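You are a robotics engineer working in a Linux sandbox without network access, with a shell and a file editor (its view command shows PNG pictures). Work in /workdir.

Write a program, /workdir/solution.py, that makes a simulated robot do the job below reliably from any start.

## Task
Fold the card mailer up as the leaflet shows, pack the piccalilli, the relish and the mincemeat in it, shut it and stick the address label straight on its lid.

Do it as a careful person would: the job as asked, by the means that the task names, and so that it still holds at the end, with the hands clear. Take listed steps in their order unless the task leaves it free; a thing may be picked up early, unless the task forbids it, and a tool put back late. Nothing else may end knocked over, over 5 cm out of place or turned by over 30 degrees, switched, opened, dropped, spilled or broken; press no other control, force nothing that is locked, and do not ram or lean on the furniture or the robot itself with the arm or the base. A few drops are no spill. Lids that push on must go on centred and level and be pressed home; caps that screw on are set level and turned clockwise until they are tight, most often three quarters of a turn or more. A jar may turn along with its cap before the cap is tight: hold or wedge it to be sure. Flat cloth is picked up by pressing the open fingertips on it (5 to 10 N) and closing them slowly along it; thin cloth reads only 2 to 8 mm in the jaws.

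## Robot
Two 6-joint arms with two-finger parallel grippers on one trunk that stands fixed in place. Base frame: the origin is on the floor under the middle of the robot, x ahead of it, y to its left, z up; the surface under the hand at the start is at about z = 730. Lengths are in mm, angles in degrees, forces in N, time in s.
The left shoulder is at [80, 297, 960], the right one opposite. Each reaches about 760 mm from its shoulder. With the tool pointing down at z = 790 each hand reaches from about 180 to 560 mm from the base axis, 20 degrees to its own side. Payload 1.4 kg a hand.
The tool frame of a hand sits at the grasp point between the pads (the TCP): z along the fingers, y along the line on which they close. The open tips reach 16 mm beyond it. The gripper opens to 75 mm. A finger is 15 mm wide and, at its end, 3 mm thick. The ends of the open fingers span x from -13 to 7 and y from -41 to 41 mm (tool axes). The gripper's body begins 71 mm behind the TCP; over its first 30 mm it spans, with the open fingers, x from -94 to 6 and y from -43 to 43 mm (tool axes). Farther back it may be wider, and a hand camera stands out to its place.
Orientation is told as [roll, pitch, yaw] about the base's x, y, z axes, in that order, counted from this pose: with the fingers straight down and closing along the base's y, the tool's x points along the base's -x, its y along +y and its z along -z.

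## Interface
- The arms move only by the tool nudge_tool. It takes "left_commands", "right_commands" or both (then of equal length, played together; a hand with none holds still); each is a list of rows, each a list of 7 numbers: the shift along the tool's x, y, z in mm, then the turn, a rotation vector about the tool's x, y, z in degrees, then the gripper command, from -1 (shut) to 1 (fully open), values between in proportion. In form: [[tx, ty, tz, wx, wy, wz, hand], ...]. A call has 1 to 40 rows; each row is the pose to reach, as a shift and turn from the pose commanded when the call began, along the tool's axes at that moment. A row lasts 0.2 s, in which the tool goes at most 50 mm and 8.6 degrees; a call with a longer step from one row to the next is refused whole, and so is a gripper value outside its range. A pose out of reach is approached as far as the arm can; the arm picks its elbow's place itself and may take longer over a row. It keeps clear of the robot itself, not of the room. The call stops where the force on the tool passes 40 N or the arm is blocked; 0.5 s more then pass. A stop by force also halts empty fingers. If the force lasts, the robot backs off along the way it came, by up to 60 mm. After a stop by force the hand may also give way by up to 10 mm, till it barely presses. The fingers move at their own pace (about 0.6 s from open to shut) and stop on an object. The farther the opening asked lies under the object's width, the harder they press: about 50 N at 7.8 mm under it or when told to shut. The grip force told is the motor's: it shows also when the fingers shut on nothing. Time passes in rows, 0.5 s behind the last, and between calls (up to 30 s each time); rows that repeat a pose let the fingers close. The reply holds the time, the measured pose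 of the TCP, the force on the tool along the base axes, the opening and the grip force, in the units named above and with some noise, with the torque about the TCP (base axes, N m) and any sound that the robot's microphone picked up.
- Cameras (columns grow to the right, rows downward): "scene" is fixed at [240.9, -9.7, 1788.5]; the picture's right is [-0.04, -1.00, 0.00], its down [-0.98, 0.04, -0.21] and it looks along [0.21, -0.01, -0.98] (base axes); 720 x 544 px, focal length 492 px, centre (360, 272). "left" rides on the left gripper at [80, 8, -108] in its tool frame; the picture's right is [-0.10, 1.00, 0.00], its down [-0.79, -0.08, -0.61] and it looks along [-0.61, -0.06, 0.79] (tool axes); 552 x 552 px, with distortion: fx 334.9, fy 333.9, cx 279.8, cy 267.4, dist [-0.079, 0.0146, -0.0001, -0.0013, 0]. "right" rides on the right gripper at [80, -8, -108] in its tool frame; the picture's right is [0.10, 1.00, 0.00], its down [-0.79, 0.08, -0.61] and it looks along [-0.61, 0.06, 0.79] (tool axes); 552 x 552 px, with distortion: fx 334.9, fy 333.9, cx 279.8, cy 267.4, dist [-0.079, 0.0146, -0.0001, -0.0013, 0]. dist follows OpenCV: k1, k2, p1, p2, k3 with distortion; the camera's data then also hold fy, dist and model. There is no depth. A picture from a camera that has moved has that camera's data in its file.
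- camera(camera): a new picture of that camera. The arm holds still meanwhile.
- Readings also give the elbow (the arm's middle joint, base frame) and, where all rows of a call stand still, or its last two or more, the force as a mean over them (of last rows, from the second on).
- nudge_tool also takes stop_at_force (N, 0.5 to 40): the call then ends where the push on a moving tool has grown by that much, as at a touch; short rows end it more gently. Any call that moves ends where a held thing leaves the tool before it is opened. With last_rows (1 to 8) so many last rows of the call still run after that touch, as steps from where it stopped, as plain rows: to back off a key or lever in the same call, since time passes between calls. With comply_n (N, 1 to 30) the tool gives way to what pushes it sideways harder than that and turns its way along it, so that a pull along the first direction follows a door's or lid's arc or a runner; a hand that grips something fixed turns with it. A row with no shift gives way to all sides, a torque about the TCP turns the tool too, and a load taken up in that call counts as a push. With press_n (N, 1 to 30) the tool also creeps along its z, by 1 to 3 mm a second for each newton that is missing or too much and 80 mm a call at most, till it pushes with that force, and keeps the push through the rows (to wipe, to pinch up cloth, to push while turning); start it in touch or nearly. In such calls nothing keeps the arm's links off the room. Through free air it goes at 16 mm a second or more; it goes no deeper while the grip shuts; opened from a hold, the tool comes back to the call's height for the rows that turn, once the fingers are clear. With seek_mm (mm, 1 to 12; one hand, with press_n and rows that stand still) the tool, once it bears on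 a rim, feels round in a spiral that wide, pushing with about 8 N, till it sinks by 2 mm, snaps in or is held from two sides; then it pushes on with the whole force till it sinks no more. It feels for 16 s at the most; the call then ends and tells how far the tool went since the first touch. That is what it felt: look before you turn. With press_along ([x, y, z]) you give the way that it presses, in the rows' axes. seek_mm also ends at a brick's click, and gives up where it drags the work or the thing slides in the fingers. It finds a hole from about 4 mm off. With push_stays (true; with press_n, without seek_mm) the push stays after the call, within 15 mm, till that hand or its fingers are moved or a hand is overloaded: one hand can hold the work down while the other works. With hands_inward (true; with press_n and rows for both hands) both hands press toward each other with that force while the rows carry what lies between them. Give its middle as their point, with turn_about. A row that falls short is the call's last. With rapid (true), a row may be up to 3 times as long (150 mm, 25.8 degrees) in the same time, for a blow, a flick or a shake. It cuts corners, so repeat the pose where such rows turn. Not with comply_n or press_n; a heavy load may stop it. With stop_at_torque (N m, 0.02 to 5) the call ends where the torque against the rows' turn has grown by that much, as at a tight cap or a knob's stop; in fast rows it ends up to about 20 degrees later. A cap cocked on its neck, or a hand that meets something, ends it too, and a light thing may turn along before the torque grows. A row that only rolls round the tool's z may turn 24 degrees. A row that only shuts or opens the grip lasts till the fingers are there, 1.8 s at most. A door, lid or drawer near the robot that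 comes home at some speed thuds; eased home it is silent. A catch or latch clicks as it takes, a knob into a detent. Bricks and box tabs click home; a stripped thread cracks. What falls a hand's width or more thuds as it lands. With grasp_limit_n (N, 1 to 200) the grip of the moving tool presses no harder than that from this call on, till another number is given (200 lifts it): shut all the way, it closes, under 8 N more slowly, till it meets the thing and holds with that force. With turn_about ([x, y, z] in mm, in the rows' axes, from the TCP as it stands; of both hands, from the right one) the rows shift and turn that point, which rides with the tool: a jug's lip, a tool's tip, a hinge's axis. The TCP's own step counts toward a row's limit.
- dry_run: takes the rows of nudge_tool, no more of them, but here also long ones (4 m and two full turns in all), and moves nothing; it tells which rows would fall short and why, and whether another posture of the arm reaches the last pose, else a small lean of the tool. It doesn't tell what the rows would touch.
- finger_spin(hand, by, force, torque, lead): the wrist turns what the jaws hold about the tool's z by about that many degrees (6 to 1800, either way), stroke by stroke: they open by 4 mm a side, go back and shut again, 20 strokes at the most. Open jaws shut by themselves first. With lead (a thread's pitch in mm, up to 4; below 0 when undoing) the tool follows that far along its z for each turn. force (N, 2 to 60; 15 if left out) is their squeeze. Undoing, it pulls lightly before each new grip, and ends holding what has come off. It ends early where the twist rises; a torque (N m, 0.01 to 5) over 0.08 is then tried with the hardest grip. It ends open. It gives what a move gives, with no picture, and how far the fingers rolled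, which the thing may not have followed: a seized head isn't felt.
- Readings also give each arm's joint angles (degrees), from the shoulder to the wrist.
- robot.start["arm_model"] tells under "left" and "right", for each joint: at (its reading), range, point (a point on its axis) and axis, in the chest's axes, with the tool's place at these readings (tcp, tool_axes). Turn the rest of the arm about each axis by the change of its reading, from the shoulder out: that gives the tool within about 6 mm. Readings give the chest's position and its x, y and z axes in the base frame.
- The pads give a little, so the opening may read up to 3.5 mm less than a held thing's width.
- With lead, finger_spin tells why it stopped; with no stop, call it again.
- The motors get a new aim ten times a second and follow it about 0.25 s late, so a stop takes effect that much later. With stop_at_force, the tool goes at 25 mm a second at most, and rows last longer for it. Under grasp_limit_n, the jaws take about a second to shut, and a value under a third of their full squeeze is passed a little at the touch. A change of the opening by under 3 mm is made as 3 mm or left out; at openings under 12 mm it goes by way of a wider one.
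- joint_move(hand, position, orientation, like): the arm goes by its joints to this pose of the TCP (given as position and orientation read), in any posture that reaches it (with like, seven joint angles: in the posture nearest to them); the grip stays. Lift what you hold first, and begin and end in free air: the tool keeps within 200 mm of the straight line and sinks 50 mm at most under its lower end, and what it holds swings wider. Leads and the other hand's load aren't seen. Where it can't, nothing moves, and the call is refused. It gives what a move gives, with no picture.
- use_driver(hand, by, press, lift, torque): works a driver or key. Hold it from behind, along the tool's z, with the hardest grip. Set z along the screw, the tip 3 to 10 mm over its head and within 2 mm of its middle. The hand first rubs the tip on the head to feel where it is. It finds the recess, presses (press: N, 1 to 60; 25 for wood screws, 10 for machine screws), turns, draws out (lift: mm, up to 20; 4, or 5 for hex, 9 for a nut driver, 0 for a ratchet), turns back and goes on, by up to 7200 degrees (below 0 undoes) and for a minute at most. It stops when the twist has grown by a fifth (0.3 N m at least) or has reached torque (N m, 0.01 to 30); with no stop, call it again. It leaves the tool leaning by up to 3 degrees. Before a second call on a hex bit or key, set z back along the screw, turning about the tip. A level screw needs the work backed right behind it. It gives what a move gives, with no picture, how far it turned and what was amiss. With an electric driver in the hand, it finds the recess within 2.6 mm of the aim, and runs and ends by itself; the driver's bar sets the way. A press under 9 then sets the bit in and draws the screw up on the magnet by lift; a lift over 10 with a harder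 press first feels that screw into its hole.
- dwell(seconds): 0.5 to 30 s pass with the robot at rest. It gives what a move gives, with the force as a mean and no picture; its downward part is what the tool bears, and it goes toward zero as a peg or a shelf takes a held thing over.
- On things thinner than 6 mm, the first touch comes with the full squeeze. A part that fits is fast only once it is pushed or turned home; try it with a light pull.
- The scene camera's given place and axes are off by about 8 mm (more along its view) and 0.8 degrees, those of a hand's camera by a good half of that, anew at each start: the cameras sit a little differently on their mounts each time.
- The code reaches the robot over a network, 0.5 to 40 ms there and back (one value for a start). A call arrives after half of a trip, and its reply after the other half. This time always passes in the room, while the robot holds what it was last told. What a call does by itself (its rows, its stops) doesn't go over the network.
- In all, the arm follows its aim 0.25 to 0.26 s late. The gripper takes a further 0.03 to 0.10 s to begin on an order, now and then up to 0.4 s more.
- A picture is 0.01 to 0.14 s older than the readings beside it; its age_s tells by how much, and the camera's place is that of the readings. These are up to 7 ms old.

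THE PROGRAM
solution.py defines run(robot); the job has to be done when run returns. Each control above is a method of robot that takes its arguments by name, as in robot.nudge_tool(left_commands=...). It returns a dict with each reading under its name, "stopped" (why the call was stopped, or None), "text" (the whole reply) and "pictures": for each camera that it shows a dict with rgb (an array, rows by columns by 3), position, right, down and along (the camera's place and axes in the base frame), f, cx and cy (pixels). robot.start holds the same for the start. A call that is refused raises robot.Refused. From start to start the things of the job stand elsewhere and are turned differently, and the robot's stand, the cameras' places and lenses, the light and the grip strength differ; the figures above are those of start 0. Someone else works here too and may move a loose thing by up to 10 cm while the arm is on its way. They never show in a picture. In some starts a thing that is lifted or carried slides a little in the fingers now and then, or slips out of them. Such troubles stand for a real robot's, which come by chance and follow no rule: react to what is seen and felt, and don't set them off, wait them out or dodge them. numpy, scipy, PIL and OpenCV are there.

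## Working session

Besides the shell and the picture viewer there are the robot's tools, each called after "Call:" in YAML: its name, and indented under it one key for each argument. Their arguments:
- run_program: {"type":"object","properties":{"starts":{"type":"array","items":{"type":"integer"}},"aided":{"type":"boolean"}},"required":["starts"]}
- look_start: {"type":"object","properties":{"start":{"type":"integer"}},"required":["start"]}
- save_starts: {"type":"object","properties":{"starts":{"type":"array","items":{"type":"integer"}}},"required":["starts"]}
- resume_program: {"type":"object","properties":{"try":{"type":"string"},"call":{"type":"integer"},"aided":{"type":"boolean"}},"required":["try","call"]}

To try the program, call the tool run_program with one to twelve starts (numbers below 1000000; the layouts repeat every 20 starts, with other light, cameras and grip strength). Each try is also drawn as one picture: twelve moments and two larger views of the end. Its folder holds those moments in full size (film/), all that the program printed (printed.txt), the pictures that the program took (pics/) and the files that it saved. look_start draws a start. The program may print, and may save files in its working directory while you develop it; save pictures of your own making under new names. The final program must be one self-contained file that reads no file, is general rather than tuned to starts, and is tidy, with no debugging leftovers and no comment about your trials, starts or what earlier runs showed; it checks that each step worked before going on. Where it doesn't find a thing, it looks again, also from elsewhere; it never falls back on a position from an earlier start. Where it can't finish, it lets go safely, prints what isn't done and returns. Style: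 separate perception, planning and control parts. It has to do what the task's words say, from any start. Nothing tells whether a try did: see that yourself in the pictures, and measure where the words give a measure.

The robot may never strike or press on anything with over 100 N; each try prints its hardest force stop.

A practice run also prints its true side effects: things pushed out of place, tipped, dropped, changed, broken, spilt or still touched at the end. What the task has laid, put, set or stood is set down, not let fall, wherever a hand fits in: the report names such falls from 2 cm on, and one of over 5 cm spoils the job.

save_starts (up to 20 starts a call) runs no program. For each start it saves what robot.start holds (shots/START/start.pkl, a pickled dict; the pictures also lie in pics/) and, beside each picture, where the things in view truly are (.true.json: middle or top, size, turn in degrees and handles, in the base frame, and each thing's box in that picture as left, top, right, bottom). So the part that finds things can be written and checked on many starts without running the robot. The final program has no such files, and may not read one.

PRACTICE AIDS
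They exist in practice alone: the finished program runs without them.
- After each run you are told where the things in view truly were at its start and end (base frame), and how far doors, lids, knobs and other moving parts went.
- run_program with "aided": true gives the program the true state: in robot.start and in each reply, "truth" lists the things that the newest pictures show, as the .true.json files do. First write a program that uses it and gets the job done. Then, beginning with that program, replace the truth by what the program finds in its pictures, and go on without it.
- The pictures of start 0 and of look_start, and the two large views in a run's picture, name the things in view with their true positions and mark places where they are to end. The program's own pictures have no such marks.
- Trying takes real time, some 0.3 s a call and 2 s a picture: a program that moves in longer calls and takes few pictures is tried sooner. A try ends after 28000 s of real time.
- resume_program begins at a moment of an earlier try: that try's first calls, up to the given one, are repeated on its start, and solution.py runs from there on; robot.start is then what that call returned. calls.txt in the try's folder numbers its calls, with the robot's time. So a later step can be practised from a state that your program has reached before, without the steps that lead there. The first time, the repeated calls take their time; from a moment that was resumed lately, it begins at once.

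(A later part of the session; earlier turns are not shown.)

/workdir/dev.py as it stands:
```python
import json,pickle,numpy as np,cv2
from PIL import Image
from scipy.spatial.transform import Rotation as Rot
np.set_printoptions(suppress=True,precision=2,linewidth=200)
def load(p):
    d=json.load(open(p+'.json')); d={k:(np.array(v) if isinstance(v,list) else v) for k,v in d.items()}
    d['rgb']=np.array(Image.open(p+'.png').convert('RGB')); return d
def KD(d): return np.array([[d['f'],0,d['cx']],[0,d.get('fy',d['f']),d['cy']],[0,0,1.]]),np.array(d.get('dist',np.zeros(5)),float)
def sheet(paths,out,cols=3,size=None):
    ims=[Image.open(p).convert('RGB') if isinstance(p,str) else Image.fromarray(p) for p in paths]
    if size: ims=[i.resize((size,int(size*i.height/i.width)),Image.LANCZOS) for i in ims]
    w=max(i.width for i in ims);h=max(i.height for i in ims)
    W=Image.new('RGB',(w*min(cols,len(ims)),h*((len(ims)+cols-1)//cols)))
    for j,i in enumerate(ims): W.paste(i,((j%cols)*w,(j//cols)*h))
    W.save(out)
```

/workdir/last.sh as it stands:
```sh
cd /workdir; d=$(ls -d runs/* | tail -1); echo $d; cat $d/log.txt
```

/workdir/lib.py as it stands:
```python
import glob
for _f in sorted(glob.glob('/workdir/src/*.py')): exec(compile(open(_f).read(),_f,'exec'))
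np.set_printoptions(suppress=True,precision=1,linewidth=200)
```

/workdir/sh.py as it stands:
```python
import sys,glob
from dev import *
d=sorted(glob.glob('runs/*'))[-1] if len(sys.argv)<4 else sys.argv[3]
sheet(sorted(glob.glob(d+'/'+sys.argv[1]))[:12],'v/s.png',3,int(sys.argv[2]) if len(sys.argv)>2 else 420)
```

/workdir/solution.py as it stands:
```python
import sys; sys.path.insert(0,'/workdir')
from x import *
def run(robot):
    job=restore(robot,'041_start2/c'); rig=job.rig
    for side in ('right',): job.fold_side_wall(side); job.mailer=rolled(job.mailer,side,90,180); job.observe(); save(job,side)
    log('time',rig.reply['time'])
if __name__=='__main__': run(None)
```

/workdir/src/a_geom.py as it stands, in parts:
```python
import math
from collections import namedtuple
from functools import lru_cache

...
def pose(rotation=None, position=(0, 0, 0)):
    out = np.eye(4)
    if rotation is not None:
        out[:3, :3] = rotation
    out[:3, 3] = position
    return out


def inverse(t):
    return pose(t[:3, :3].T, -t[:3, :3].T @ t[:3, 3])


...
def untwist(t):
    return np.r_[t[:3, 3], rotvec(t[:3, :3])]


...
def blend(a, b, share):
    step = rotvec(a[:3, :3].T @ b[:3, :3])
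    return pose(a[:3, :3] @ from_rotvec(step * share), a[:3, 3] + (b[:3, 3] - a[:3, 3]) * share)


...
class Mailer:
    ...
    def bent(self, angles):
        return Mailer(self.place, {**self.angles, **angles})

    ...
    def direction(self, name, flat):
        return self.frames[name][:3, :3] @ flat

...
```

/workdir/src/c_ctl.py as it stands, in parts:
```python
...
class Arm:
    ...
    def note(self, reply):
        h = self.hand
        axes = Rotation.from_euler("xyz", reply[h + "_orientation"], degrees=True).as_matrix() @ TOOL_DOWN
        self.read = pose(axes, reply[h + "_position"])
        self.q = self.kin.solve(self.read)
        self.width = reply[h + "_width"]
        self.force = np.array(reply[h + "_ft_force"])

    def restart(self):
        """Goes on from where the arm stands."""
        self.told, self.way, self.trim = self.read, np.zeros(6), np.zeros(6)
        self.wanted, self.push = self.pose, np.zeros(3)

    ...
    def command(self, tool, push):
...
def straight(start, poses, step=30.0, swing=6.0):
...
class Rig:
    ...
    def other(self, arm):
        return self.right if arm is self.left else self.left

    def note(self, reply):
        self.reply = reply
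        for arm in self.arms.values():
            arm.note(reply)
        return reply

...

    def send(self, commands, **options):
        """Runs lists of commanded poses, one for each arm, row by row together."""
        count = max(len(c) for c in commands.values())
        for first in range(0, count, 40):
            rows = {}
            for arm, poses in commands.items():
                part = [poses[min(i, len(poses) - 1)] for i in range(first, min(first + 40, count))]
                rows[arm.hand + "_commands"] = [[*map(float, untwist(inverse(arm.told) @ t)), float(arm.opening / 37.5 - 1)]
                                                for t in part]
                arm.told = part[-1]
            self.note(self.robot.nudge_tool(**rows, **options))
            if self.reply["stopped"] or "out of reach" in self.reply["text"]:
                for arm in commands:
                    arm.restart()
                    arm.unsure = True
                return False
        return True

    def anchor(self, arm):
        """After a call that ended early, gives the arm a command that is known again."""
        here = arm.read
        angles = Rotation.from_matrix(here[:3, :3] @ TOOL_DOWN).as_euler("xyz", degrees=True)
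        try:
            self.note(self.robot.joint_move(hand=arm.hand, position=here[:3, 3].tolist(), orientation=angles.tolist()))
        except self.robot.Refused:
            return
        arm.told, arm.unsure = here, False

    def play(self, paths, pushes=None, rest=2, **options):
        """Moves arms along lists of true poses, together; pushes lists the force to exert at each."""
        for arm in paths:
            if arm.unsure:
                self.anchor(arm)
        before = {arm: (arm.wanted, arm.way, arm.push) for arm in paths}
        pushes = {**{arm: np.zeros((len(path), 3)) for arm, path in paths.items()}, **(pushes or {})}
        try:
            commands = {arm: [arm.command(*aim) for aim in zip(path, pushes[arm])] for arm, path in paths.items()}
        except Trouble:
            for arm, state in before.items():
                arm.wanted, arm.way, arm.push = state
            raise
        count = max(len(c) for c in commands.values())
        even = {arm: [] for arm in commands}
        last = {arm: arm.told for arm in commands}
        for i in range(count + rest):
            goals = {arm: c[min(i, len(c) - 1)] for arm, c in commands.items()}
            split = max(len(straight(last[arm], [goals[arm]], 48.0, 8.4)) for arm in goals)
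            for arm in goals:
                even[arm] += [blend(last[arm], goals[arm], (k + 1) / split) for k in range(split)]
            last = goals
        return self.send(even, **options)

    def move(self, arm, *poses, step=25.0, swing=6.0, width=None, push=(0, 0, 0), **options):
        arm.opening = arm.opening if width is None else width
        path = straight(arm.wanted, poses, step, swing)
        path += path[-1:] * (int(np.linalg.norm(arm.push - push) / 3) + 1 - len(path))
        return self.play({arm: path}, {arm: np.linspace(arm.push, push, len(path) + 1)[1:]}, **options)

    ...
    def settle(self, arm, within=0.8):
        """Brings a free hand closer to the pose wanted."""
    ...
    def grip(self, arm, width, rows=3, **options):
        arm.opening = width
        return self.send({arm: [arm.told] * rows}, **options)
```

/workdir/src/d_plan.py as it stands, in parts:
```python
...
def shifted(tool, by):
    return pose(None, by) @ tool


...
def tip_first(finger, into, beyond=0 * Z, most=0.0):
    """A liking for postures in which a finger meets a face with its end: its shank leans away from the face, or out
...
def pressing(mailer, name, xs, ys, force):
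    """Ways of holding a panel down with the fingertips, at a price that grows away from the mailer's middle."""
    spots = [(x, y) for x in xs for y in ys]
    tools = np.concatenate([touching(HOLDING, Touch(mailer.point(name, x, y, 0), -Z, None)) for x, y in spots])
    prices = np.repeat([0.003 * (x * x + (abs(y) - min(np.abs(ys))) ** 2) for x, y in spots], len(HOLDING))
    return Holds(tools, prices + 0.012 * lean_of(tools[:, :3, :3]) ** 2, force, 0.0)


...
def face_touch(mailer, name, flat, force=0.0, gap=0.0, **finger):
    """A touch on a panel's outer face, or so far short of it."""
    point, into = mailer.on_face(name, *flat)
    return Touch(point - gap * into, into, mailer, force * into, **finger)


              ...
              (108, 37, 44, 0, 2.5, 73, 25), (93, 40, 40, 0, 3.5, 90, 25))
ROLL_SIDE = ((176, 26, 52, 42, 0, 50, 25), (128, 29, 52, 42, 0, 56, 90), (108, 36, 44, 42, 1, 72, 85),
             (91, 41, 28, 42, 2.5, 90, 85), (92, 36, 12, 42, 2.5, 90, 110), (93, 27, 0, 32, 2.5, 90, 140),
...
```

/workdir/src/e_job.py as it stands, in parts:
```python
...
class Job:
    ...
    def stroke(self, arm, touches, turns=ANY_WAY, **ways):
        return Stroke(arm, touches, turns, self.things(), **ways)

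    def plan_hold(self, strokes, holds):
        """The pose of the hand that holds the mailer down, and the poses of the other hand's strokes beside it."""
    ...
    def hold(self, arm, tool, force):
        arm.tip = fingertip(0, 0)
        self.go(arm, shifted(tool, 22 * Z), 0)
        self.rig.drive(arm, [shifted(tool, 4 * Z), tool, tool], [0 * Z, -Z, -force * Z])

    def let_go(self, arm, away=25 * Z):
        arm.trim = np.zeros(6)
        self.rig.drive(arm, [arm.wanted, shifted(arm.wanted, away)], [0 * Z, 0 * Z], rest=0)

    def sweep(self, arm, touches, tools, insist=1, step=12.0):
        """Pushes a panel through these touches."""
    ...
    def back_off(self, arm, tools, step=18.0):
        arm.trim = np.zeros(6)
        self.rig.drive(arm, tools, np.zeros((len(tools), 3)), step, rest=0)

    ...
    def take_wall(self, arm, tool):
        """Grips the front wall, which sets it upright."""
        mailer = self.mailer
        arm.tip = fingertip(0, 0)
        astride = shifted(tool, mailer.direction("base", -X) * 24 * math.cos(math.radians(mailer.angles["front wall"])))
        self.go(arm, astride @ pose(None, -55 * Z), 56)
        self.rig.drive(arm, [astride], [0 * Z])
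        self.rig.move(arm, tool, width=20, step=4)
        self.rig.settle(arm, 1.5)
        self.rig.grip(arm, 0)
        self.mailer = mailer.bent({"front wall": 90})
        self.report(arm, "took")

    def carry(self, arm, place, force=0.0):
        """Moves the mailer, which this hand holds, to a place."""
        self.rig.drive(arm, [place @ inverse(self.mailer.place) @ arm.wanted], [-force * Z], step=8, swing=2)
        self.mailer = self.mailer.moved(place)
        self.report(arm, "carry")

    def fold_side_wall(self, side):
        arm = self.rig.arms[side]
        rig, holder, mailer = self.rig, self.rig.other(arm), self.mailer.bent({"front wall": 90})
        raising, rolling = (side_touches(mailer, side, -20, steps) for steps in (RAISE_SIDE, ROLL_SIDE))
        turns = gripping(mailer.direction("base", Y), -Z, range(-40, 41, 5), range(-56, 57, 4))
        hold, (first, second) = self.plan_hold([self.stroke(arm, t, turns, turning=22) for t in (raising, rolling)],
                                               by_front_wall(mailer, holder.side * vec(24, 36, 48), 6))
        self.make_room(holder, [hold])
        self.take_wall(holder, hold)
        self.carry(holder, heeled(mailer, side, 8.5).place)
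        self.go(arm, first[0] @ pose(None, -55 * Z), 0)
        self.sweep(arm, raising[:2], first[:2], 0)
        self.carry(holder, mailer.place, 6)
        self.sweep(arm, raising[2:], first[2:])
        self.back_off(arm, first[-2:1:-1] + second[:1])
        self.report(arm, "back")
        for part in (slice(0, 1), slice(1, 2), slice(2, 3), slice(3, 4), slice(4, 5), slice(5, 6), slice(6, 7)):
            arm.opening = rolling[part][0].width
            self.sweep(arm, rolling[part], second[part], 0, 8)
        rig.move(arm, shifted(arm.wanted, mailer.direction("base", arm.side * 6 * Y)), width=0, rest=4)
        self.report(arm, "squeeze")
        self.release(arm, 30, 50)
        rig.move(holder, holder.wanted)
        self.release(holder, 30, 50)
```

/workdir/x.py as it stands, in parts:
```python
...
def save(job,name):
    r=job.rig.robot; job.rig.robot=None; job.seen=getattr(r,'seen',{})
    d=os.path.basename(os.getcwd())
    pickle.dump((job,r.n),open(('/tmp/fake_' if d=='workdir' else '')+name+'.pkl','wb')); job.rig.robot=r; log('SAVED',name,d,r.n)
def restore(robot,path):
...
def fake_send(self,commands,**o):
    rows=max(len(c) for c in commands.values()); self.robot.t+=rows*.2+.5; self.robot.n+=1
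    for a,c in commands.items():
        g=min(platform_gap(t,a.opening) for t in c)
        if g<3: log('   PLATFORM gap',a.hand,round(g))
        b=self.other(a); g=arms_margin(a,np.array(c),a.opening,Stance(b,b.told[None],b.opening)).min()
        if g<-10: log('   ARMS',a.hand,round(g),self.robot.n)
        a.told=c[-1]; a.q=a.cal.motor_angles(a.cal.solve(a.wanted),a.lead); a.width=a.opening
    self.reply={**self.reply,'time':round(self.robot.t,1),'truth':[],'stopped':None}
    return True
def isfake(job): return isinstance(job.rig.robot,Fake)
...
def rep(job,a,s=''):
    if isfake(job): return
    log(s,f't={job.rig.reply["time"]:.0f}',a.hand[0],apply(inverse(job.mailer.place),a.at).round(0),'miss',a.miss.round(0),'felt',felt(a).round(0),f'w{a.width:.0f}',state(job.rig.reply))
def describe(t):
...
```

```bash
cd /workdir && sh last.sh; python sh.py 'film/*.png' 420
```

```text
runs/043_start2
   hold l 335 -89/32/-89
   push r 0 -4/53/78 -2/52/84 1/48/91 1/44/91 1/40/91
   push r 0 1/52/91 1/44/91 1/28/91 1/12/91 1/0/0
took t=390 l [-48.  48.  19.] miss [4. 0. 0.] felt [-0. -0. -1.] w2 M[356, -27, 741] y-89 t0 bw=56 fw=89 lbe=77 lfe=83 rfe=71
carry t=392 l [-50.  53.  15.] miss [ 2.  5. -5.] felt [-1.  0.  2.] w2 M[353, -20, 759] y-89 t9 bw=56 fw=83 lbe=77 lfe=83 low=5 rbe=85 rfe=71
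sweep t=398 r [ -16. -130.  -38.] miss [ 4. -3.  1.] felt [ 0.  2. -1.] w0 M[353, -17, 759] y-89 t9 fw=84 lbe=77 lfe=83 low=5 rbe=85 rfe=71 riw=8 row=14 rwt=9
carry t=399 l [-48.  49.  22.] miss [3. 1. 3.] felt [-0. -1. -9.] w2 M[355, -24, 742] y-88 t1 fw=87 lbe=77 lfe=83 rbe=85 rfe=72 riw=13 row=19 rwt=28
sweep t=402 r [-17. -89.  43.] miss [3. 4. 3.] felt [-1. -1.  2.] w0 M[355, -23, 740] y-88 t0 fw=89 lbe=77 lfe=83 rbe=91 rfe=90 row=90 rwt=13
back t=404 r [ -12. -166.   41.] miss [ 8. -3. -2.] felt [-1.  1.  0.] w0 M[355, -23, 740] y-88 t0 fw=89 lbe=77 lfe=83 rbe=85 rfe=85 row=45 rwt=13
sweep t=405 r [ -16. -179.   27.] miss [ 4. -3.  1.] felt [ 0.  1. -1.] w42 M[355, -23, 740] y-88 t0 fw=89 lbe=77 lfe=83 rbe=85 rfe=85 row=45 rwt=13
sweep t=408 r [ -23. -131.   26.] miss [-3. -3. -3.] felt [1. 1. 0.] w42 M[355, -23, 740] y-88 t0 fw=90 lbe=77 lfe=83 rbe=85 rfe=88 row=74 rwt=13
sweep t=409 r [ -24. -108.   36.] miss [-4.  0. -0.] felt [ 0.  2. -1.] w42 M[355, -23, 740] y-88 t0 fw=90 lbe=77 lfe=83 rbe=92 rfe=90 riw=7 row=91 rwt=28
sweep t=410 r [-20. -87.  45.] miss [-0.  4.  4.] felt [ 0.  3. -2.] w42 M[355, -23, 740] y-88 t0 fw=90 lbe=77 lfe=83 rbe=96 rfe=95 riw=12 row=91 rwt=58
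sweep t=412 r [-20. -87.  46.] miss [-0.  5. 10.] felt [-0.  3. -5.] w42 M[355, -23, 740] y-88 t0 fw=89 lbe=77 lfe=83 rbe=97 rfe=98 riw=32 row=91 rwt=58
sweep t=413 r [-20. -87.  43.] miss [-0.  6. 16.] felt [-0.  2. -9.] w33 M[355, -23, 740] y-88 t0 fw=89 lbe=77 lfe=83 rbe=94 rfe=100 riw=75 row=91 rwt=43
sweep t=414 r [-20. -87.  43.] miss [-0.  6. 25.] felt [  0.   2. -13.] w23 M[355, -23, 740] y-88 t0 fw=89 lbe=77 lfe=83 rbe=91 rfe=90 riw=100 row=90 rwt=33
squeeze t=416 r [-20. -90.  42.] miss [ 0.  9. 24.] felt [  0.  -0. -13.] w18 M[355, -23, 740] y-88 t0 fw=90 lbe=77 lfe=83 rbe=89 rfe=89 riw=113 row=89 rwt=28
observe 0.6 M[357, -22, 740] y-90 t0 fw=73 lbe=77 lfe=83 rbe=84 rfe=85 riw=66 row=60 rwt=33
SAVED right 043_start2 167
time 422.0
```

```bash
cd /workdir && python - <<'E'
p='src/d_plan.py'; s=open(p).read()
a=s.index('ROLL_SIDE')
s=s[:a]+'''ROLL_SIDE = ((182, 24, 52, 50, 0, 50, 15), (128, 24, 52, 50, 0, 80, 30), (101, 20, 52, 50, 1, 90, 72),
             (94, 19, 40, 42, 2, 90, 105), (94, 19, 24, 33, 2, 90, 135), (94, 19, 8, 22, 1.5, 90, 160),
             (94, 18, 0, 13, 1, 90, 176))
'''
open(p,'w').write(s)
p='src/e_job.py'; s=open(p).read()
s=s.replace('''        self.report(arm, "back")
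''','''        self.report(arm, "back")
        self.checkpoint("back")
''')
s=s.replace("arm.side * 6 * Y","arm.side * 2 * Y")
open(p,'w').write(s)
E
echo "Job.checkpoint=lambda self,n: save(self,n)" >> x.py
time python solution.py
```

```text
   hold l 351 -89/16/-89
   push r 0 -4/53/78 -2/52/84 1/48/91 1/44/91 1/40/91
   push r 0 1/52/91 1/40/91 1/24/91 1/13/142 1/5/-179
SAVED back workdir 151
SAVED right workdir 164
time 48.4
real	0m0.929s
user	0m1.007s
sys	0m0.080s
```

Call:
resume_program:
  try: "041_start2"
  call: 140
  aided: true

```text
start 2: the program ran to its end; ended at 421 s after 27 calls; force stops 1, the hardest at 40 N; side effects: parcel right inner is still touched; picture: runs/044_start2/film.png
truly, at the start (base frame, mm): card mailer middle [347.0, -30.0, 740.0], turned -90.0 degrees; piccalilli middle [340.0, 287.0, 758.0], turned 177.0 degrees; card mailer inside top [351.0, -30.0, 742.0], turned -90.0 degrees; relish middle [282.0, 208.0, 758.0], turned -91.0 degrees; mincemeat middle [600.0, 274.0, 758.0], turned -96.0 degrees; address label middle [461.0, -365.0, 814.0], turned -90.0 degrees; card mailer left inner wall middle [348.0, 147.0, 740.0], turned to -0.0 degrees (shut 90.0, open 0.0); card mailer right outer wall middle [346.0, -147.0, 740.0], turned to 0.0 degrees (shut 90.0, open 0.0); card mailer right front ear middle [270.0, -139.0, 740.0], turned to -0.0 degrees (shut 90.0, open 0.0); card mailer front wall middle [269.0, -29.0, 740.0], turned to 0.0 degrees (shut 90.0, open 0.0); card mailer right wall top middle [346.0, -177.0, 740.0], turned to -0.0 degrees (shut 90.0, open 0.0); card mailer left wall top middle [348.0, 118.0, 740.0], turned to -0.0 degrees (shut 90.0, open 0.0); card mailer right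 inner wall middle [346.0, -206.0, 740.0], turned to -0.0 degrees (shut 90.0, open 0.0); card mailer right back ear middle [423.0, -140.0, 740.0], turned to 0.0 degrees (shut 90.0, open 0.0); card mailer left outer wall middle [347.0, 88.0, 740.0], turned to 0.0 degrees (shut 90.0, open 0.0); card mailer back wall middle [425.0, -30.0, 740.0], turned to -0.0 degrees (shut 90.0, open 0.0)
truly, at the end (base frame, mm): card mailer middle [361.0, 1.0, 741.0], turned -92.0 degrees; piccalilli middle [341.0, 287.0, 758.0], turned 177.0 degrees; card mailer inside top [365.0, 1.0, 743.0], turned -92.0 degrees; relish middle [282.0, 208.0, 758.0], turned -91.0 degrees; mincemeat middle [600.0, 274.0, 758.0], turned -96.0 degrees; address label middle [461.0, -365.0, 814.0], turned -90.0 degrees; card mailer right inner wall middle [358.0, -102.0, 820.0], turned to 1.9 degrees (shut 90.0, open 0.0); card mailer right wall top middle [357.0, -110.0, 793.0], turned to 41.2 degrees (shut 90.0, open 0.0); card mailer right outer wall middle [357.0, -100.0, 766.0], turned to 65.2 degrees (shut 90.0, open 0.0); card mailer right front ear middle [320.0, -86.0, 772.0], turned to 85.2 degrees (shut 90.0, open 0.0); card mailer front wall middle [302.0, 4.0, 768.0], turned to 73.4 degrees (shut 90.0, open 0.0); card mailer right back ear middle [404.0, -90.0, 774.0], turned to 84.6 degrees (shut 90.0, open 0.0); card mailer left front ear middle [327.0, 93.0, 772.0], turned to 82.9 degrees (shut 90.0, open 0.0); card mailer right lid wing middle [465.0, -101.0, 827.0], turned to 0.0 degrees (shut 90.0, open 0.0); card mailer left back ear middle [411.0, 92.0, 773.0], turned to 76.7 degrees (shut 90.0, open 0.0); card mailer left outer wall middle [365.0, 119.0, 741.0], turned to 0.2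 degrees (shut 90.0, open 0.0)
truly, parts that move: card mailer left inner wall turns from 90 (shut) to 0 (open) degrees: -0 at the start, -0 to 0.4 on the way, 0.4 at the end; card mailer right outer wall turns from 90 (shut) to 0 (open) degrees: 0 at the start, 0 to 91.5 on the way, 65.2 at the end; card mailer right front ear turns from 90 (shut) to 0 (open) degrees: -0 at the start, -0 to 116.8 on the way, 85.2 at the end; card mailer front wall turns from 90 (shut) to 0 (open) degrees: 0 at the start, 0 to 89.4 on the way, 73.4 at the end; card mailer right wall top turns from 90 (shut) to 0 (open) degrees: -0 at the start, -0 to 70.9 on the way, 41.2 at the end; card mailer left wall top turns from 90 (shut) to 0 (open) degrees: -0 at the start, -0.4 to 0.5 on the way, 0.5 at the end; card mailer right inner wall turns from 90 (shut) to 0 (open) degrees: -0 at the start, -0 to 13.4 on the way, 1.9 at the end; card mailer right back ear turns from 90 (shut) to 0 (open) degrees: 0 at the start, 0 to 100.8 on the way, 84.6 at the end
```

```bash
cd /workdir && sh last.sh; python sh.py 'film/*.png' 420
```

```text
runs/044_start2
   hold l 351 -89/16/-89
   push r 0 -4/53/78 -2/52/84 1/48/91 1/44/91 1/40/91
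   push r 0 1/52/91 1/40/91 1/24/91 1/13/142 1/5/-179
took t=390 l [-46.  47.  19.] miss [ 6. -1.  0.] felt [-1.  0. -0.] w2 M[357, -29, 741] y-90 t0 bw=56 fw=89 lbe=77 lfe=83 rbe=85 rfe=71
carry t=392 l [-51.  54.  15.] miss [ 1.  5. -5.] felt [-1. -0.  2.] w2 M[352, -21, 758] y-89 t9 bw=56 fw=83 lbe=77 lfe=83 low=5 rbe=85 rfe=71
sweep t=398 r [ -16. -129.  -39.] miss [ 4. -3.  0.] felt [-0.  2. -1.] w0 M[353, -17, 758] y-89 t9 fw=84 lbe=77 lfe=83 low=5 rbe=85 rfe=71 riw=9 row=15 rwt=10
carry t=400 l [-50.  52.  22.] miss [1. 4. 3.] felt [ 0. -1. -9.] w2 M[354, -23, 742] y-88 t1 fw=87 lbe=77 lfe=83 rbe=85 rfe=71 riw=13 row=19 rwt=28
   call 151 nudge_tool stopped in row 6 (left hand): the force on the tool passed its limit at 40 N (the readings are from after the stop); the commanded pose is now the measured one
sweep t=401 r [ -15. -116.   29.] miss [0. 0. 0.] felt [-0.  0. -0.] w0 M[354, -23, 741] y-88 t0 fw=89 lbe=77 lfe=83 rbe=85 rfe=86 row=52 rwt=12
back t=404 r [ -11. -169.   41.] miss [ 9. -2. -2.] felt [-2. -0.  1.] w0 M[354, -23, 740] y-88 t0 fw=89 lbe=77 lfe=83 rbe=85 rfe=85 row=30 rwt=12
SAVED back 044_start2 153
sweep t=405 r [ -16. -184.   23.] miss [ 4. -2. -1.] felt [-0.  1. -0.] w50 M[354, -23, 740] y-88 t0 fw=89 lbe=77 lfe=83 rbe=85 rfe=85 row=40 rwt=12
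sweep t=407 r [ -23. -132.   20.] miss [-3. -4. -4.] felt [1. 1. 0.] w50 M[354, -23, 740] y-88 t0 fw=89 lbe=77 lfe=83 rbe=85 rfe=88 riw=2 row=77 rwt=14
sweep t=408 r [ -23. -111.   18.] miss [ -3. -10.  -2.] felt [-0.  8. -6.] w50 M[354, -22, 740] y-89 t0 fw=89 lbe=77 lfe=83 rbe=94 rfe=110 riw=3 row=91 rwt=33
sweep t=410 r [ -21. -100.   28.] miss [-1. -6.  9.] felt [ -0.   9. -10.] w41 M[355, -13, 740] y-88 t0 fw=89 lbe=77 lfe=83 rbe=98 rfe=116 riw=4 row=91 rwt=60
sweep t=411 r [-21. -98.  41.] miss [-1. -4. 22.] felt [ -0.   9. -18.] w33 M[355, -13, 740] y-88 t0 fw=89 lbe=77 lfe=83 rbe=100 rfe=117 riw=5 row=92 rwt=65
sweep t=413 r [-21. -90.  54.] miss [-1.  4. 35.] felt [ -2.   4. -17.] w22 M[355, -13, 740] y-88 t0 fw=89 lbe=77 lfe=83 rbe=100 rfe=115 riw=5 row=91 rwt=66
sweep t=414 r [-20. -81.  57.] miss [-0. 13. 39.] felt [ -1.   1. -19.] w13 M[355, -13, 740] y-88 t0 fw=89 lbe=77 lfe=83 rbe=100 rfe=109 riw=6 row=91 rwt=67
squeeze t=415 r [-20. -76.  56.] miss [-0. 20. 38.] felt [ -1.  -1. -17.] w0 M[355, -13, 740] y-88 t0 fw=89 lbe=77 lfe=83 rbe=99 rfe=89 riw=2 row=89 rwt=71
observe -2.3 M[361, 1, 741] y-92 t1 fw=73 lbe=77 lfe=83 rbe=85 rfe=85 riw=2 row=65 rwt=41
SAVED right 044_start2 167
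time 421.1
```

```bash
cd /workdir && ls runs/044_start2/film; python - <<'E'
from dev import *
import glob
f=sorted(glob.glob('runs/044_start2/film/*.png'))
print(Image.open(f[0]).size)
sheet(f[2:8],'v/s.png',3,520)
E
cat > t.py <<'E'
from x import *
job=restore(None,'044_start2/back')
r=job.rig.reply
print({k:r[k] for k in r if 'force' in k or 'joint' in k or 'moment' in k})
E
python t.py
```

```text
00_369s.png
01_369s.png
02_369s.png
03_369s.png
04_389s.png
05_389s.png
06_410s.png
07_410s.png
08_421s.png
09_421s.png
10_421s.png
11_421s.png
(640, 400)
{'left_ft_force': [-0.5, 0.6, 0.2], 'left_moment': [-0.1, -0.03, 0.02], 'left_grip_force': 51.9, 'left_joint angles': [49.3, 31.3, 0.0, 112.4, 24.5, 80.6, -39.3], 'right_ft_force': [-4.6, 2.3, 1.9], 'right_moment': [-0.12, -0.04, -0.02], 'right_grip_force': 37.0, 'right_joint angles': [-5.7, 37.3, 0.0, 118.2, 31.9, 41.8, -10.9], "right joints allow a turn about the tool's z of": [140.0, -110.0]}
```

View /workdir/v/s.png

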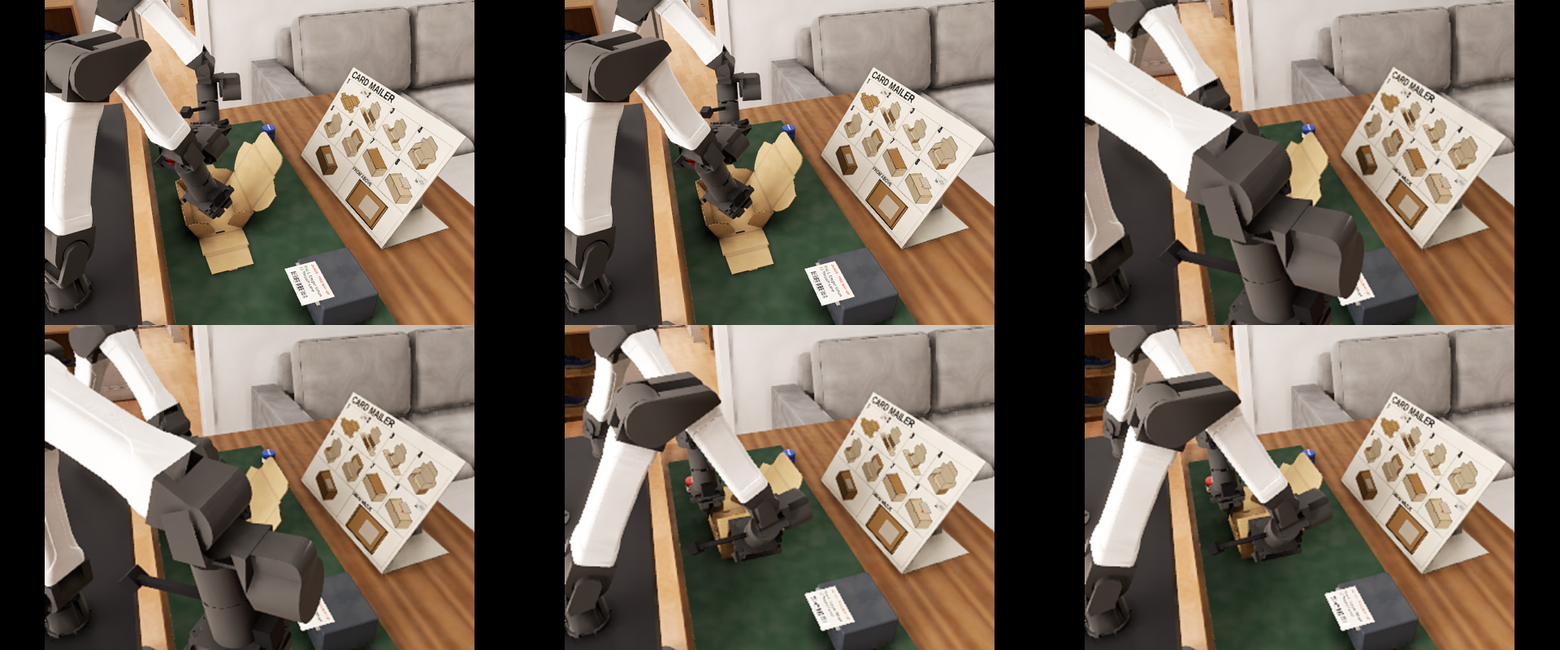

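```bash
cd /workdir && python - <<'E'
p='src/d_plan.py'; s=open(p).read()
a=s.index('ROLL_SIDE')
s=s[:a]+'''ROLL_SIDE = ((188, 27, 52, 60, 0, 50, 15), (134, 27, 52, 60, 0, 80, 20), (107, 24, 52, 60, 1.5, 90, 55),
             (96, 21, 44, 52, 2, 90, 85), (94, 19, 32, 42, 2, 90, 115), (94, 19, 16, 31, 1.5, 90, 143),
             (94, 19, 4, 21, 1, 90, 163), (94, 18, 0, 13, 1, 90, 176))
'''
open(p,'w').write(s)
p='src/e_job.py'; s=open(p).read()
a=s.index('        for part in (slice(0, 1)'); b=s.index('        rig.move(arm, shifted(arm.wanted, mailer.direction("base", arm.side')
s=s[:a]+'''        for touch, tool in zip(rolling, second):
            arm.opening = touch.width
            self.sweep(arm, [touch], [tool], 0, 8)
'''+s[b:]
s=s.replace("self.rig.grip(arm, 0)\n        self.mailer = mailer.bent({\"front wall\": 90})","self.rig.grip(arm, 0, grasp_limit_n=32)\n        self.mailer = mailer.bent({\"front wall\": 90})")
s=s.replace("        self.rig.settle(arm, 1.5)\n","")
s=s.replace("self.carry(holder, mailer.place, 6)","self.carry(holder, mailer.place, 4)")
open(p,'w').write(s)
p='src/c_ctl.py'; s=open(p).read()
a=s.index('    def send('); b=s.index('    def anchor')
s=s[:a]+'''    def send(self, commands, **options):
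        """Runs lists of commanded poses, one for each arm, row by row together; tells the row that failed, if any."""
        count = max(len(c) for c in commands.values())
        for first in range(0, count, 40):
            rows = {}
            for arm, poses in commands.items():
                part = [poses[min(i, len(poses) - 1)] for i in range(first, min(first + 40, count))]
                rows[arm.hand + "_commands"] = [[*map(float, untwist(inverse(arm.told) @ t)), float(arm.opening / 37.5 - 1)]
                                                for t in part]
                arm.told = part[-1]
            reply = self.note(self.robot.nudge_tool(**rows, **options))
            if reply["stopped"] or "out of reach" in reply["text"]:
                for arm in self.arms.values() if reply["stopped"] else commands:
                    arm.restart()
                    arm.unsure = True
                row = re.search(r"row (\\d+)", reply["text"])
                return first + (int(row[1]) - 1 if row else 0)
        return None

'''+s[b:]
a=s.index('    def play('); b=s.index('    def move(')
s=s[:a]+'''    def play(self, paths, pushes=None, rest=2, tries=3, **options):
        """Moves arms along lists of true poses, together; pushes lists the force to exert at each."""
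        for arm in paths:
            if arm.unsure:
                self.anchor(arm)
        before = {arm: (arm.wanted, arm.way, arm.push) for arm in self.arms.values()}
        pushes = {**{arm: np.zeros((len(path), 3)) for arm, path in paths.items()}, **(pushes or {})}
        try:
            commands = {arm: [arm.command(*aim) for aim in zip(path, pushes[arm])] for arm, path in paths.items()}
        except Trouble:
            for arm, state in before.items():
                arm.wanted, arm.way, arm.push = state
            raise
        count = max(len(c) for c in commands.values())
        even, sources = {arm: [] for arm in commands}, []
        last = {arm: arm.told for arm in commands}
        for i in range(count + rest):
            goals = {arm: c[min(i, len(c) - 1)] for arm, c in commands.items()}
            split = max(len(straight(last[arm], [goals[arm]], 48.0, 8.4)) for arm in goals)
            for arm in goals:
                even[arm] += [blend(last[arm], goals[arm], (k + 1) / split) for k in range(split)]
            sources += [i] * split
            last = goals
        failed = self.send(even, **options)
        if failed is None or not self.reply["stopped"]:
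            return failed is None
        for arm in set(before) - set(paths) if tries > 1 else ():
            self.play({arm: [before[arm][0]]}, {arm: [before[arm][2]]}, tries=1)
        left = [{arm: rows[min(sources[failed], len(rows) - 1):] for arm, rows in d.items()} for d in (paths, pushes)]
        return tries > 1 and self.play(*left, rest, tries - 1, **options)

'''+s[b:]
s=s.replace('''        return self.send({arm: [arm.told] * rows}, **options)''','''        self.send({arm: [arm.told] * rows}, **options)''')
open(p,'w').write(s)
p='src/a_geom.py'; s=open(p).read()
s=s.replace("import math\n","import math\nimport re\n",1)
open(p,'w').write(s)
p='x.py'; s=open(p).read()
s=s.replace("""'stopped':None}
    return True""","""'stopped':None}
    return None""")
s=s.replace("f'w{a.width:.0f}',state(job.rig.reply))","f'w{a.width:.0f}','oF',job.rig.other(a).force.round(0),changes(job))")
s+='''
_last={}
def changes(job):
    w=state(job.rig.reply).replace(', ',',').split(); out=[]
    for t in w:
        k=t.split('=')[0] if '=' in t else t[0]
        if _last.get(k)!=t: out.append(t)
        _last[k]=t
    return ' '.join(out)
'''
open(p,'w').write(s)
E
time python solution.py
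```

```text
   hold l 349 -89/16/-89
   push r 0 -4/53/78 -2/52/84 1/48/91 1/44/91 1/40/91
   push r 0 -2/52/84 -1/44/83 -2/33/72 -0/17/73 1/11/159 1/5/-179
SAVED back workdir 151
SAVED right workdir 165
time 49.5
real	0m0.930s
user	0m1.022s
sys	0m0.084s
```

Call:
resume_program:
  try: "041_start2"
  call: 140
  aided: true

```text
start 2: the program ran to its end; ended at 424 s after 27 calls; force stops 0; side effects: parcel right inner is still touched; picture: runs/045_start2/film.png
truly, at the start (base frame, mm): card mailer middle [347.0, -30.0, 740.0], turned -90.0 degrees; piccalilli middle [340.0, 287.0, 758.0], turned 177.0 degrees; card mailer inside top [351.0, -30.0, 742.0], turned -90.0 degrees; relish middle [282.0, 208.0, 758.0], turned -91.0 degrees; mincemeat middle [600.0, 274.0, 758.0], turned -96.0 degrees; address label middle [461.0, -365.0, 814.0], turned -90.0 degrees; card mailer left inner wall middle [348.0, 147.0, 740.0], turned to -0.0 degrees (shut 90.0, open 0.0); card mailer right outer wall middle [346.0, -147.0, 740.0], turned to 0.0 degrees (shut 90.0, open 0.0); card mailer right front ear middle [270.0, -139.0, 740.0], turned to -0.0 degrees (shut 90.0, open 0.0); card mailer front wall middle [269.0, -29.0, 740.0], turned to 0.0 degrees (shut 90.0, open 0.0); card mailer right wall top middle [346.0, -177.0, 740.0], turned to -0.0 degrees (shut 90.0, open 0.0); card mailer left wall top middle [348.0, 118.0, 740.0], turned to -0.0 degrees (shut 90.0, open 0.0); card mailer right inner wall middle [346.0, -206.0, 740.0], turned to -0.0 degrees (shut 90.0, open 0.0); card mailer right back ear middle [423.0, -140.0, 740.0], turned to 0.0 degrees (shut 90.0, open 0.0); card mailer left outer wall middle [347.0, 88.0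, 740.0], turned to 0.0 degrees (shut 90.0, open 0.0); card mailer back wall middle [425.0, -30.0, 740.0], turned to -0.0 degrees (shut 90.0, open 0.0)
truly, at the end (base frame, mm): card mailer middle [357.0, -24.0, 740.0], turned -89.0 degrees; piccalilli middle [341.0, 287.0, 758.0], turned 177.0 degrees; card mailer inside top [361.0, -24.0, 742.0], turned -89.0 degrees; relish middle [282.0, 208.0, 758.0], turned -91.0 degrees; mincemeat middle [600.0, 274.0, 758.0], turned -96.0 degrees; address label middle [461.0, -365.0, 814.0], turned -90.0 degrees; card mailer right inner wall middle [358.0, -118.0, 801.0], turned to 70.1 degrees (shut 90.0, open 0.0); card mailer right wall top middle [359.0, -142.0, 789.0], turned to 32.1 degrees (shut 90.0, open 0.0); card mailer right front ear middle [321.0, -114.0, 771.0], turned to 85.2 degrees (shut 90.0, open 0.0); card mailer left front ear middle [319.0, 65.0, 771.0], turned to 83.0 degrees (shut 90.0, open 0.0); card mailer right outer wall middle [359.0, -129.0, 763.0], turned to 59.0 degrees (shut 90.0, open 0.0); card mailer right back ear middle [403.0, -113.0, 773.0], turned to 84.7 degrees (shut 90.0, open 0.0); card mailer front wall middle [298.0, -25.0, 766.0], turned to 73.4 degrees (shut 90.0, open 0.0); card mailer left outer wall middle [356.0, 93.0, 741.0], turned to 0.6 degrees (shut 90.0, open 0.0); card mailer left back ear middle [402.0, 69.0, 773.0], turned to 76.8 degrees (shut 90.0, open 0.0); card mailer right lid wing middle [462.0, -122.0, 830.0], turned to 0.0 degrees (shut 90.0, open 0.0)
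truly, parts that move: card mailer left inner wall turns from 90 (shut) to 0 (open) degrees: -0 at the start, -0 to 0.4 on the way, 0.4 at the end; card mailer right outer wall turns from 90 (shut) to 0 (open) degrees: 0 at the start, 0 to 91 on the way, 59 at the end; card mailer right front ear turns from 90 (shut) to 0 (open) degrees: -0 at the start, -0 to 104.7 on the way, 85.2 at the end; card mailer front wall turns from 90 (shut) to 0 (open) degrees: 0 at the start, 0 to 90.4 on the way, 73.4 at the end; card mailer right wall top turns from 90 (shut) to 0 (open) degrees: -0 at the start, -0 to 56.8 on the way, 32.1 at the end; card mailer left wall top turns from 90 (shut) to 0 (open) degrees: -0 at the start, -0.4 to 0.7 on the way, 0.7 at the end; card mailer right inner wall turns from 90 (shut) to 0 (open) degrees: -0 at the start, -0 to 114.6 on the way, 70.1 at the end; card mailer right back ear turns from 90 (shut) to 0 (open) degrees: 0 at the start, 0 to 96.9 on the way, 84.7 at the end
```

```bash
cd /workdir && sh last.sh
```

```text
runs/045_start2
   hold l 349 -89/16/-89
   push r 0 -4/53/78 -2/52/84 1/48/91 1/44/91 1/40/91
   push r 0 -2/52/84 -1/44/83 -2/33/72 -0/17/73 1/11/159 1/5/-179
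took t=390 l [-47.  46.  22.] miss [ 4. -2.  3.] felt [-0. -0. -2.] w2 oF [-4.  5. -3.] M[355,-29,741] y-90 t0 bw=56 fw=90 lbe=77 lfe=83 rbe=84 rfe=71
carry t=392 l [-50.  53.  16.] miss [ 1.  5. -3.] felt [-1. -0.  1.] w2 oF [-3.  4. -3.] M[352,-21,758] t9 fw=85 low=6
sweep t=398 r [ -17. -129.  -38.] miss [ 3. -2.  1.] felt [-0.  1. -1.] w0 oF [ 4. -3. -2.] M[354,-16,757] y-89 t8 riw=8 row=14 rwt=9
carry t=399 l [-49.  48.  25.] miss [ 3. -0.  6.] felt [ 0. -1. -8.] w3 oF [-1. -1. -2.] M[357,-26,742] y-88 t1 fw=86 rfe=72 riw=14 row=23 rwt=23
sweep t=402 r [-20. -91.  41.] miss [0. 2. 1.] felt [-0.  1.  2.] w0 oF [-3.  4.  8.] M[356,-26,740] t0 fw=89 rbe=90 rfe=91 row=90 rwt=8
back t=404 r [ -21. -171.   48.] miss [-1. -1. -3.] felt [-0. -1.  1.] w0 oF [-2.  5.  6.] rbe=85 rfe=85 row=46
SAVED back 045_start2 152
sweep t=406 r [ -23. -189.   25.] miss [-3. -1. -2.] felt [0. 0. 1.] w60 oF [-4.  5.  7.] row=48
sweep t=408 r [ -24. -134.   25.] miss [-4. -1. -2.] felt [ 0. -0.  0.] w60 oF [-3.  5.  6.] rfe=89 row=83 rwt=9
sweep t=410 r [ -24. -111.   23.] miss [-4. -4. -1.] felt [ 0.  4. -2.] w60 oF [-2.  4.  6.] rbe=92 rfe=93 riw=11 row=91 rwt=30
sweep t=411 r [-21. -89.  28.] miss [-1.  7.  7.] felt [ 0.  2. -4.] w52 oF [-3.  6.  6.] rbe=96 rfe=95 riw=12 rwt=57
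sweep t=412 r [-20. -89.  30.] miss [-0.  5. 11.] felt [ 1.  5. -9.] w42 oF [-2.  5.  8.] M[356,-25,740] rbe=97 rfe=105 riw=38 rwt=56
sweep t=414 r [-21. -89.  30.] miss [-1.  5. 11.] felt [ 1.  3. -8.] w31 oF [-3.  4.  6.] rbe=92 rfe=92 riw=90 row=90 rwt=37
sweep t=415 r [-19. -89.  35.] miss [ 1.  5. 16.] felt [-1.  1. -8.] w23 oF [-3.  5.  7.] rbe=89 rfe=89 riw=106 row=89 rwt=34
sweep t=416 r [-21. -86.  36.] miss [-1.  8. 18.] felt [-1.  1. -9.] w20 oF [-3.  5.  6.] M[356,-25,742] t2 fw=90 rbe=90 riw=114 rwt=33
squeeze t=418 r [-20. -86.  35.] miss [-0. 10. 17.] felt [-0. -1. -8.] w19 oF [-2.  4.  6.] M[356,-25,741] t1 fw=89 rfe=90 riw=115 row=90 rwt=34
observe 0.6 M[357, -24, 740] y-89 t0 fw=73 lbe=77 lfe=83 rbe=85 rfe=85 riw=70 row=59 rwt=32
SAVED right 045_start2 167
time 423.6
```

```bash
cd /workdir && cat > solution.py <<'E'
import sys; sys.path.insert(0,'/workdir')
from x import *
def run(robot):
    job=self=restore(robot,'035_start2/b'); rig=job.rig
    job.right.unsure=robot is not None
    arm,holder,m=job.right,job.left,job.mailer
    def T(a,f,gap=0):
        b=m.bent({'front wall':a}); return face_touch(b,'front wall',(-90,-40),f,gap,liking=tip_first(0,b.direction('front wall',Z),most=0.5))
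    touches=[T(73,0,16),T(90,2),T(110,4),T(135,6),T(150,8),T(160,12),T(170,20)]
    hold,(tools,)=self.plan_hold([self.stroke(arm,touches)],pressing(m,'left outer wall',(-20,0),(135,160),20))
    self.go(arm,tools[0]@pose(None,-35*Z),0); self.hold(holder,hold,20)
    self.sweep(arm,touches[:1],tools[:1],0)
    for n,dw in ((4,0),(4,8),(5,0),(6,0),(7,0)):
        self.sweep(arm,touches[1:n],tools[1:n],0)
        if dw and robot: rig.robot.dwell(seconds=dw)
        self.back_off(arm,tools[n-2::-1]); rep(job,arm,'  rest')
    self.back_off(arm,[tools[0]@pose(None,-50*Z)]); self.let_go(holder); job.observe(); save(job,'b')
if __name__=='__main__': run(None)
E
python solution.py
```

```text
   hold l 2 -120/0/0
   push r 0 -60/12/20 -60/12/40 -60/12/60 -60/12/40 -60/12/60
SAVED b workdir 121
```

Call:
resume_program:
  try: "035_start2"
  call: 105
  aided: true

```text
start 2: the program ran to its end; ended at 331 s after 19 calls; force stops 0; side effects: none; picture: runs/046_start2/film.png
truly, at the start (base frame, mm): card mailer middle [347.0, -30.0, 740.0], turned -90.0 degrees; piccalilli middle [340.0, 287.0, 758.0], turned 177.0 degrees; card mailer inside top [351.0, -30.0, 742.0], turned -90.0 degrees; relish middle [282.0, 208.0, 758.0], turned -91.0 degrees; mincemeat middle [600.0, 274.0, 758.0], turned -96.0 degrees; address label middle [461.0, -365.0, 814.0], turned -90.0 degrees; card mailer left inner wall middle [348.0, 147.0, 740.0], turned to -0.0 degrees (shut 90.0, open 0.0); card mailer right outer wall middle [346.0, -147.0, 740.0], turned to 0.0 degrees (shut 90.0, open 0.0); card mailer right front ear middle [270.0, -139.0, 740.0], turned to -0.0 degrees (shut 90.0, open 0.0); card mailer front wall middle [269.0, -29.0, 740.0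], turned to 0.0 degrees (shut 90.0, open 0.0); card mailer right wall top middle [346.0, -177.0, 740.0], turned to -0.0 degrees (shut 90.0, open 0.0); card mailer left wall top middle [348.0, 118.0, 740.0], turned to -0.0 degrees (shut 90.0, open 0.0); card mailer right inner wall middle [346.0, -206.0, 740.0], turned to -0.0 degrees (shut 90.0, open 0.0); card mailer right back ear middle [423.0, -140.0, 740.0], turned to 0.0 degrees (shut 90.0, open 0.0); card mailer left outer wall middle [347.0, 88.0, 740.0], turned to 0.0 degrees (shut 90.0, open 0.0); card mailer back wall middle [425.0, -30.0, 740.0], turned to -0.0 degrees (shut 90.0, open 0.0)
truly, at the end (base frame, mm): card mailer middle [350.0, -29.0, 740.0], turned -89.0 degrees; piccalilli middle [341.0, 288.0, 758.0], turned 177.0 degrees; card mailer inside top [354.0, -28.0, 742.0], turned -89.0 degrees; relish middle [282.0, 208.0, 758.0], turned -91.0 degrees; mincemeat middle [601.0, 274.0, 758.0], turned -96.0 degrees; address label middle [461.0, -365.0, 814.0], turned -90.0 degrees; card mailer left wall top middle [347.0, 119.0, 741.0], turned to 0.5 degrees (shut 90.0, open 0.0); card mailer left outer wall middle [347.0, 89.0, 740.0], turned to -0.0 degrees (shut 90.0, open 0.0); card mailer left inner wall middle [346.0, 148.0, 741.0], turned to 0.4 degrees (shut 90.0, open 0.0); card mailer left back ear middle [409.0, 82.0, 764.0], turned to -1.1 degrees (shut 90.0, open 0.0); card mailer left front ear middle [283.0, 77.0, 765.0], turned to -30.3 degrees (shut 90.0, open 0.0); card mailer front wall middle [296.0, -30.0, 767.0], turned to 86.0 degrees (shut 90.0, open 0.0); card mailer right front ear middle [295.0, -139.0, 765.0], turned to -10.5 degrees (shut 90.0, open 0.0); card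 mailer left lid wing middle [438.0, 72.0, 837.0], turned to -0.0 degrees (shut 90.0, open 0.0); card mailer back wall middle [411.0, -27.0, 765.0], turned to 67.4 degrees (shut 90.0, open 0.0); card mailer right outer wall middle [352.0, -146.0, 741.0], turned to 0.2 degrees (shut 90.0, open 0.0)
truly, parts that move: card mailer left inner wall turns from 90 (shut) to 0 (open) degrees: -0 at the start, -0 to 0.4 on the way, 0.4 at the end; card mailer right outer wall turns from 90 (shut) to 0 (open) degrees: 0 at the start, 0 to 0.2 on the way, 0.2 at the end; card mailer right front ear turns from 90 (shut) to 0 (open) degrees: -0 at the start, -25.9 to -0 on the way, -10.5 at the end; card mailer front wall turns from 90 (shut) to 0 (open) degrees: 0 at the start, 0 to 147.9 on the way, 86 at the end; card mailer right wall top turns from 90 (shut) to 0 (open) degrees: -0 at the start, -0 to -0 on the way, -0 at the end; card mailer left wall top turns from 90 (shut) to 0 (open) degrees: -0 at the start, -0.4 to 0.5 on the way, 0.5 at the end; card mailer right inner wall turns from 90 (shut) to 0 (open) degrees: -0 at the start, -0 to -0 on the way, -0 at the end; card mailer right back ear turns from 90 (shut) to 0 (open) degrees: 0 at the start, -1.2 to 0 on the way, -1.1 at the end
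```

```bash
cd /workdir && sh last.sh
```

```text
runs/046_start2
   hold l 2 -120/0/0
   push r 0 -60/12/20 -60/12/40 -60/12/60 -60/12/40 -60/12/60
sweep t=294 r [-84. -43.  28.] miss [ 1. -3.  0.] felt [ 0.  1. -2.] w0 oF [-0. -0. 24.] M[348,-29,740] y-90 t0 bw=68 fw=73
sweep t=296 r [-47. -44.  30.] miss [-18.  -5.  -1.] felt [ 6.  1. -7.] w0 oF [ 1. -1. 24.] y-89 fw=117 lfe=-28
  rest t=298 r [-90. -40.  24.] miss [-4. -0. -4.] felt [ 1. -1.  2.] w0 oF [ 0. -1. 25.] fw=73 lfe=-10
sweep t=300 r [-44. -41.  35.] miss [-16.  -1.   5.] felt [ 6.  1. -9.] w0 oF [ 1. -0. 24.] fw=117 lfe=-27
  rest t=310 r [-91. -41.  26.] miss [-5. -1. -2.] felt [ 1. -0.  1.] w0 oF [ 0.  0. 24.] M[349,-28,740] fw=73 lfe=-13
sweep t=313 r [-44. -39.  29.] miss [-23.   1.   7.] felt [  7.   1. -13.] w0 oF [ 2.  0. 23.] fw=121 lfe=-37
  rest t=315 r [-90. -42.  26.] miss [-5. -2. -2.] felt [ 1.  0. -1.] w0 oF [ 1. -0. 24.] fw=73 lfe=-16
sweep t=318 r [-54. -43.  11.] miss [-37.  -3.  -4.] felt [  8.  -0. -14.] w0 oF [ 2. -0. 24.] fw=123 lfe=-40
  rest t=320 r [-91. -41.  26.] miss [-6. -1. -2.] felt [ 1. -0. -0.] w0 oF [-0. -0. 23.] fw=73 lfe=-18
sweep t=324 r [-25. -38.  21.] miss [-11.   2.  13.] felt [  5.   3. -27.] w0 oF [ 2.  1. 23.] M[350,-28,740] bw=67 fw=148 lfe=-59 rfe=-16
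  rest t=327 r [-88. -41.  27.] miss [-2. -1. -2.] felt [ 1.  0. -1.] w0 oF [ 2.  2. 24.] fw=147 lfe=-57 rfe=-26
observe 1.1 M[350, -29, 740] y-89 t0 bw=67 fw=86 lfe=-30 rfe=-10
SAVED b 046_start2 124
```

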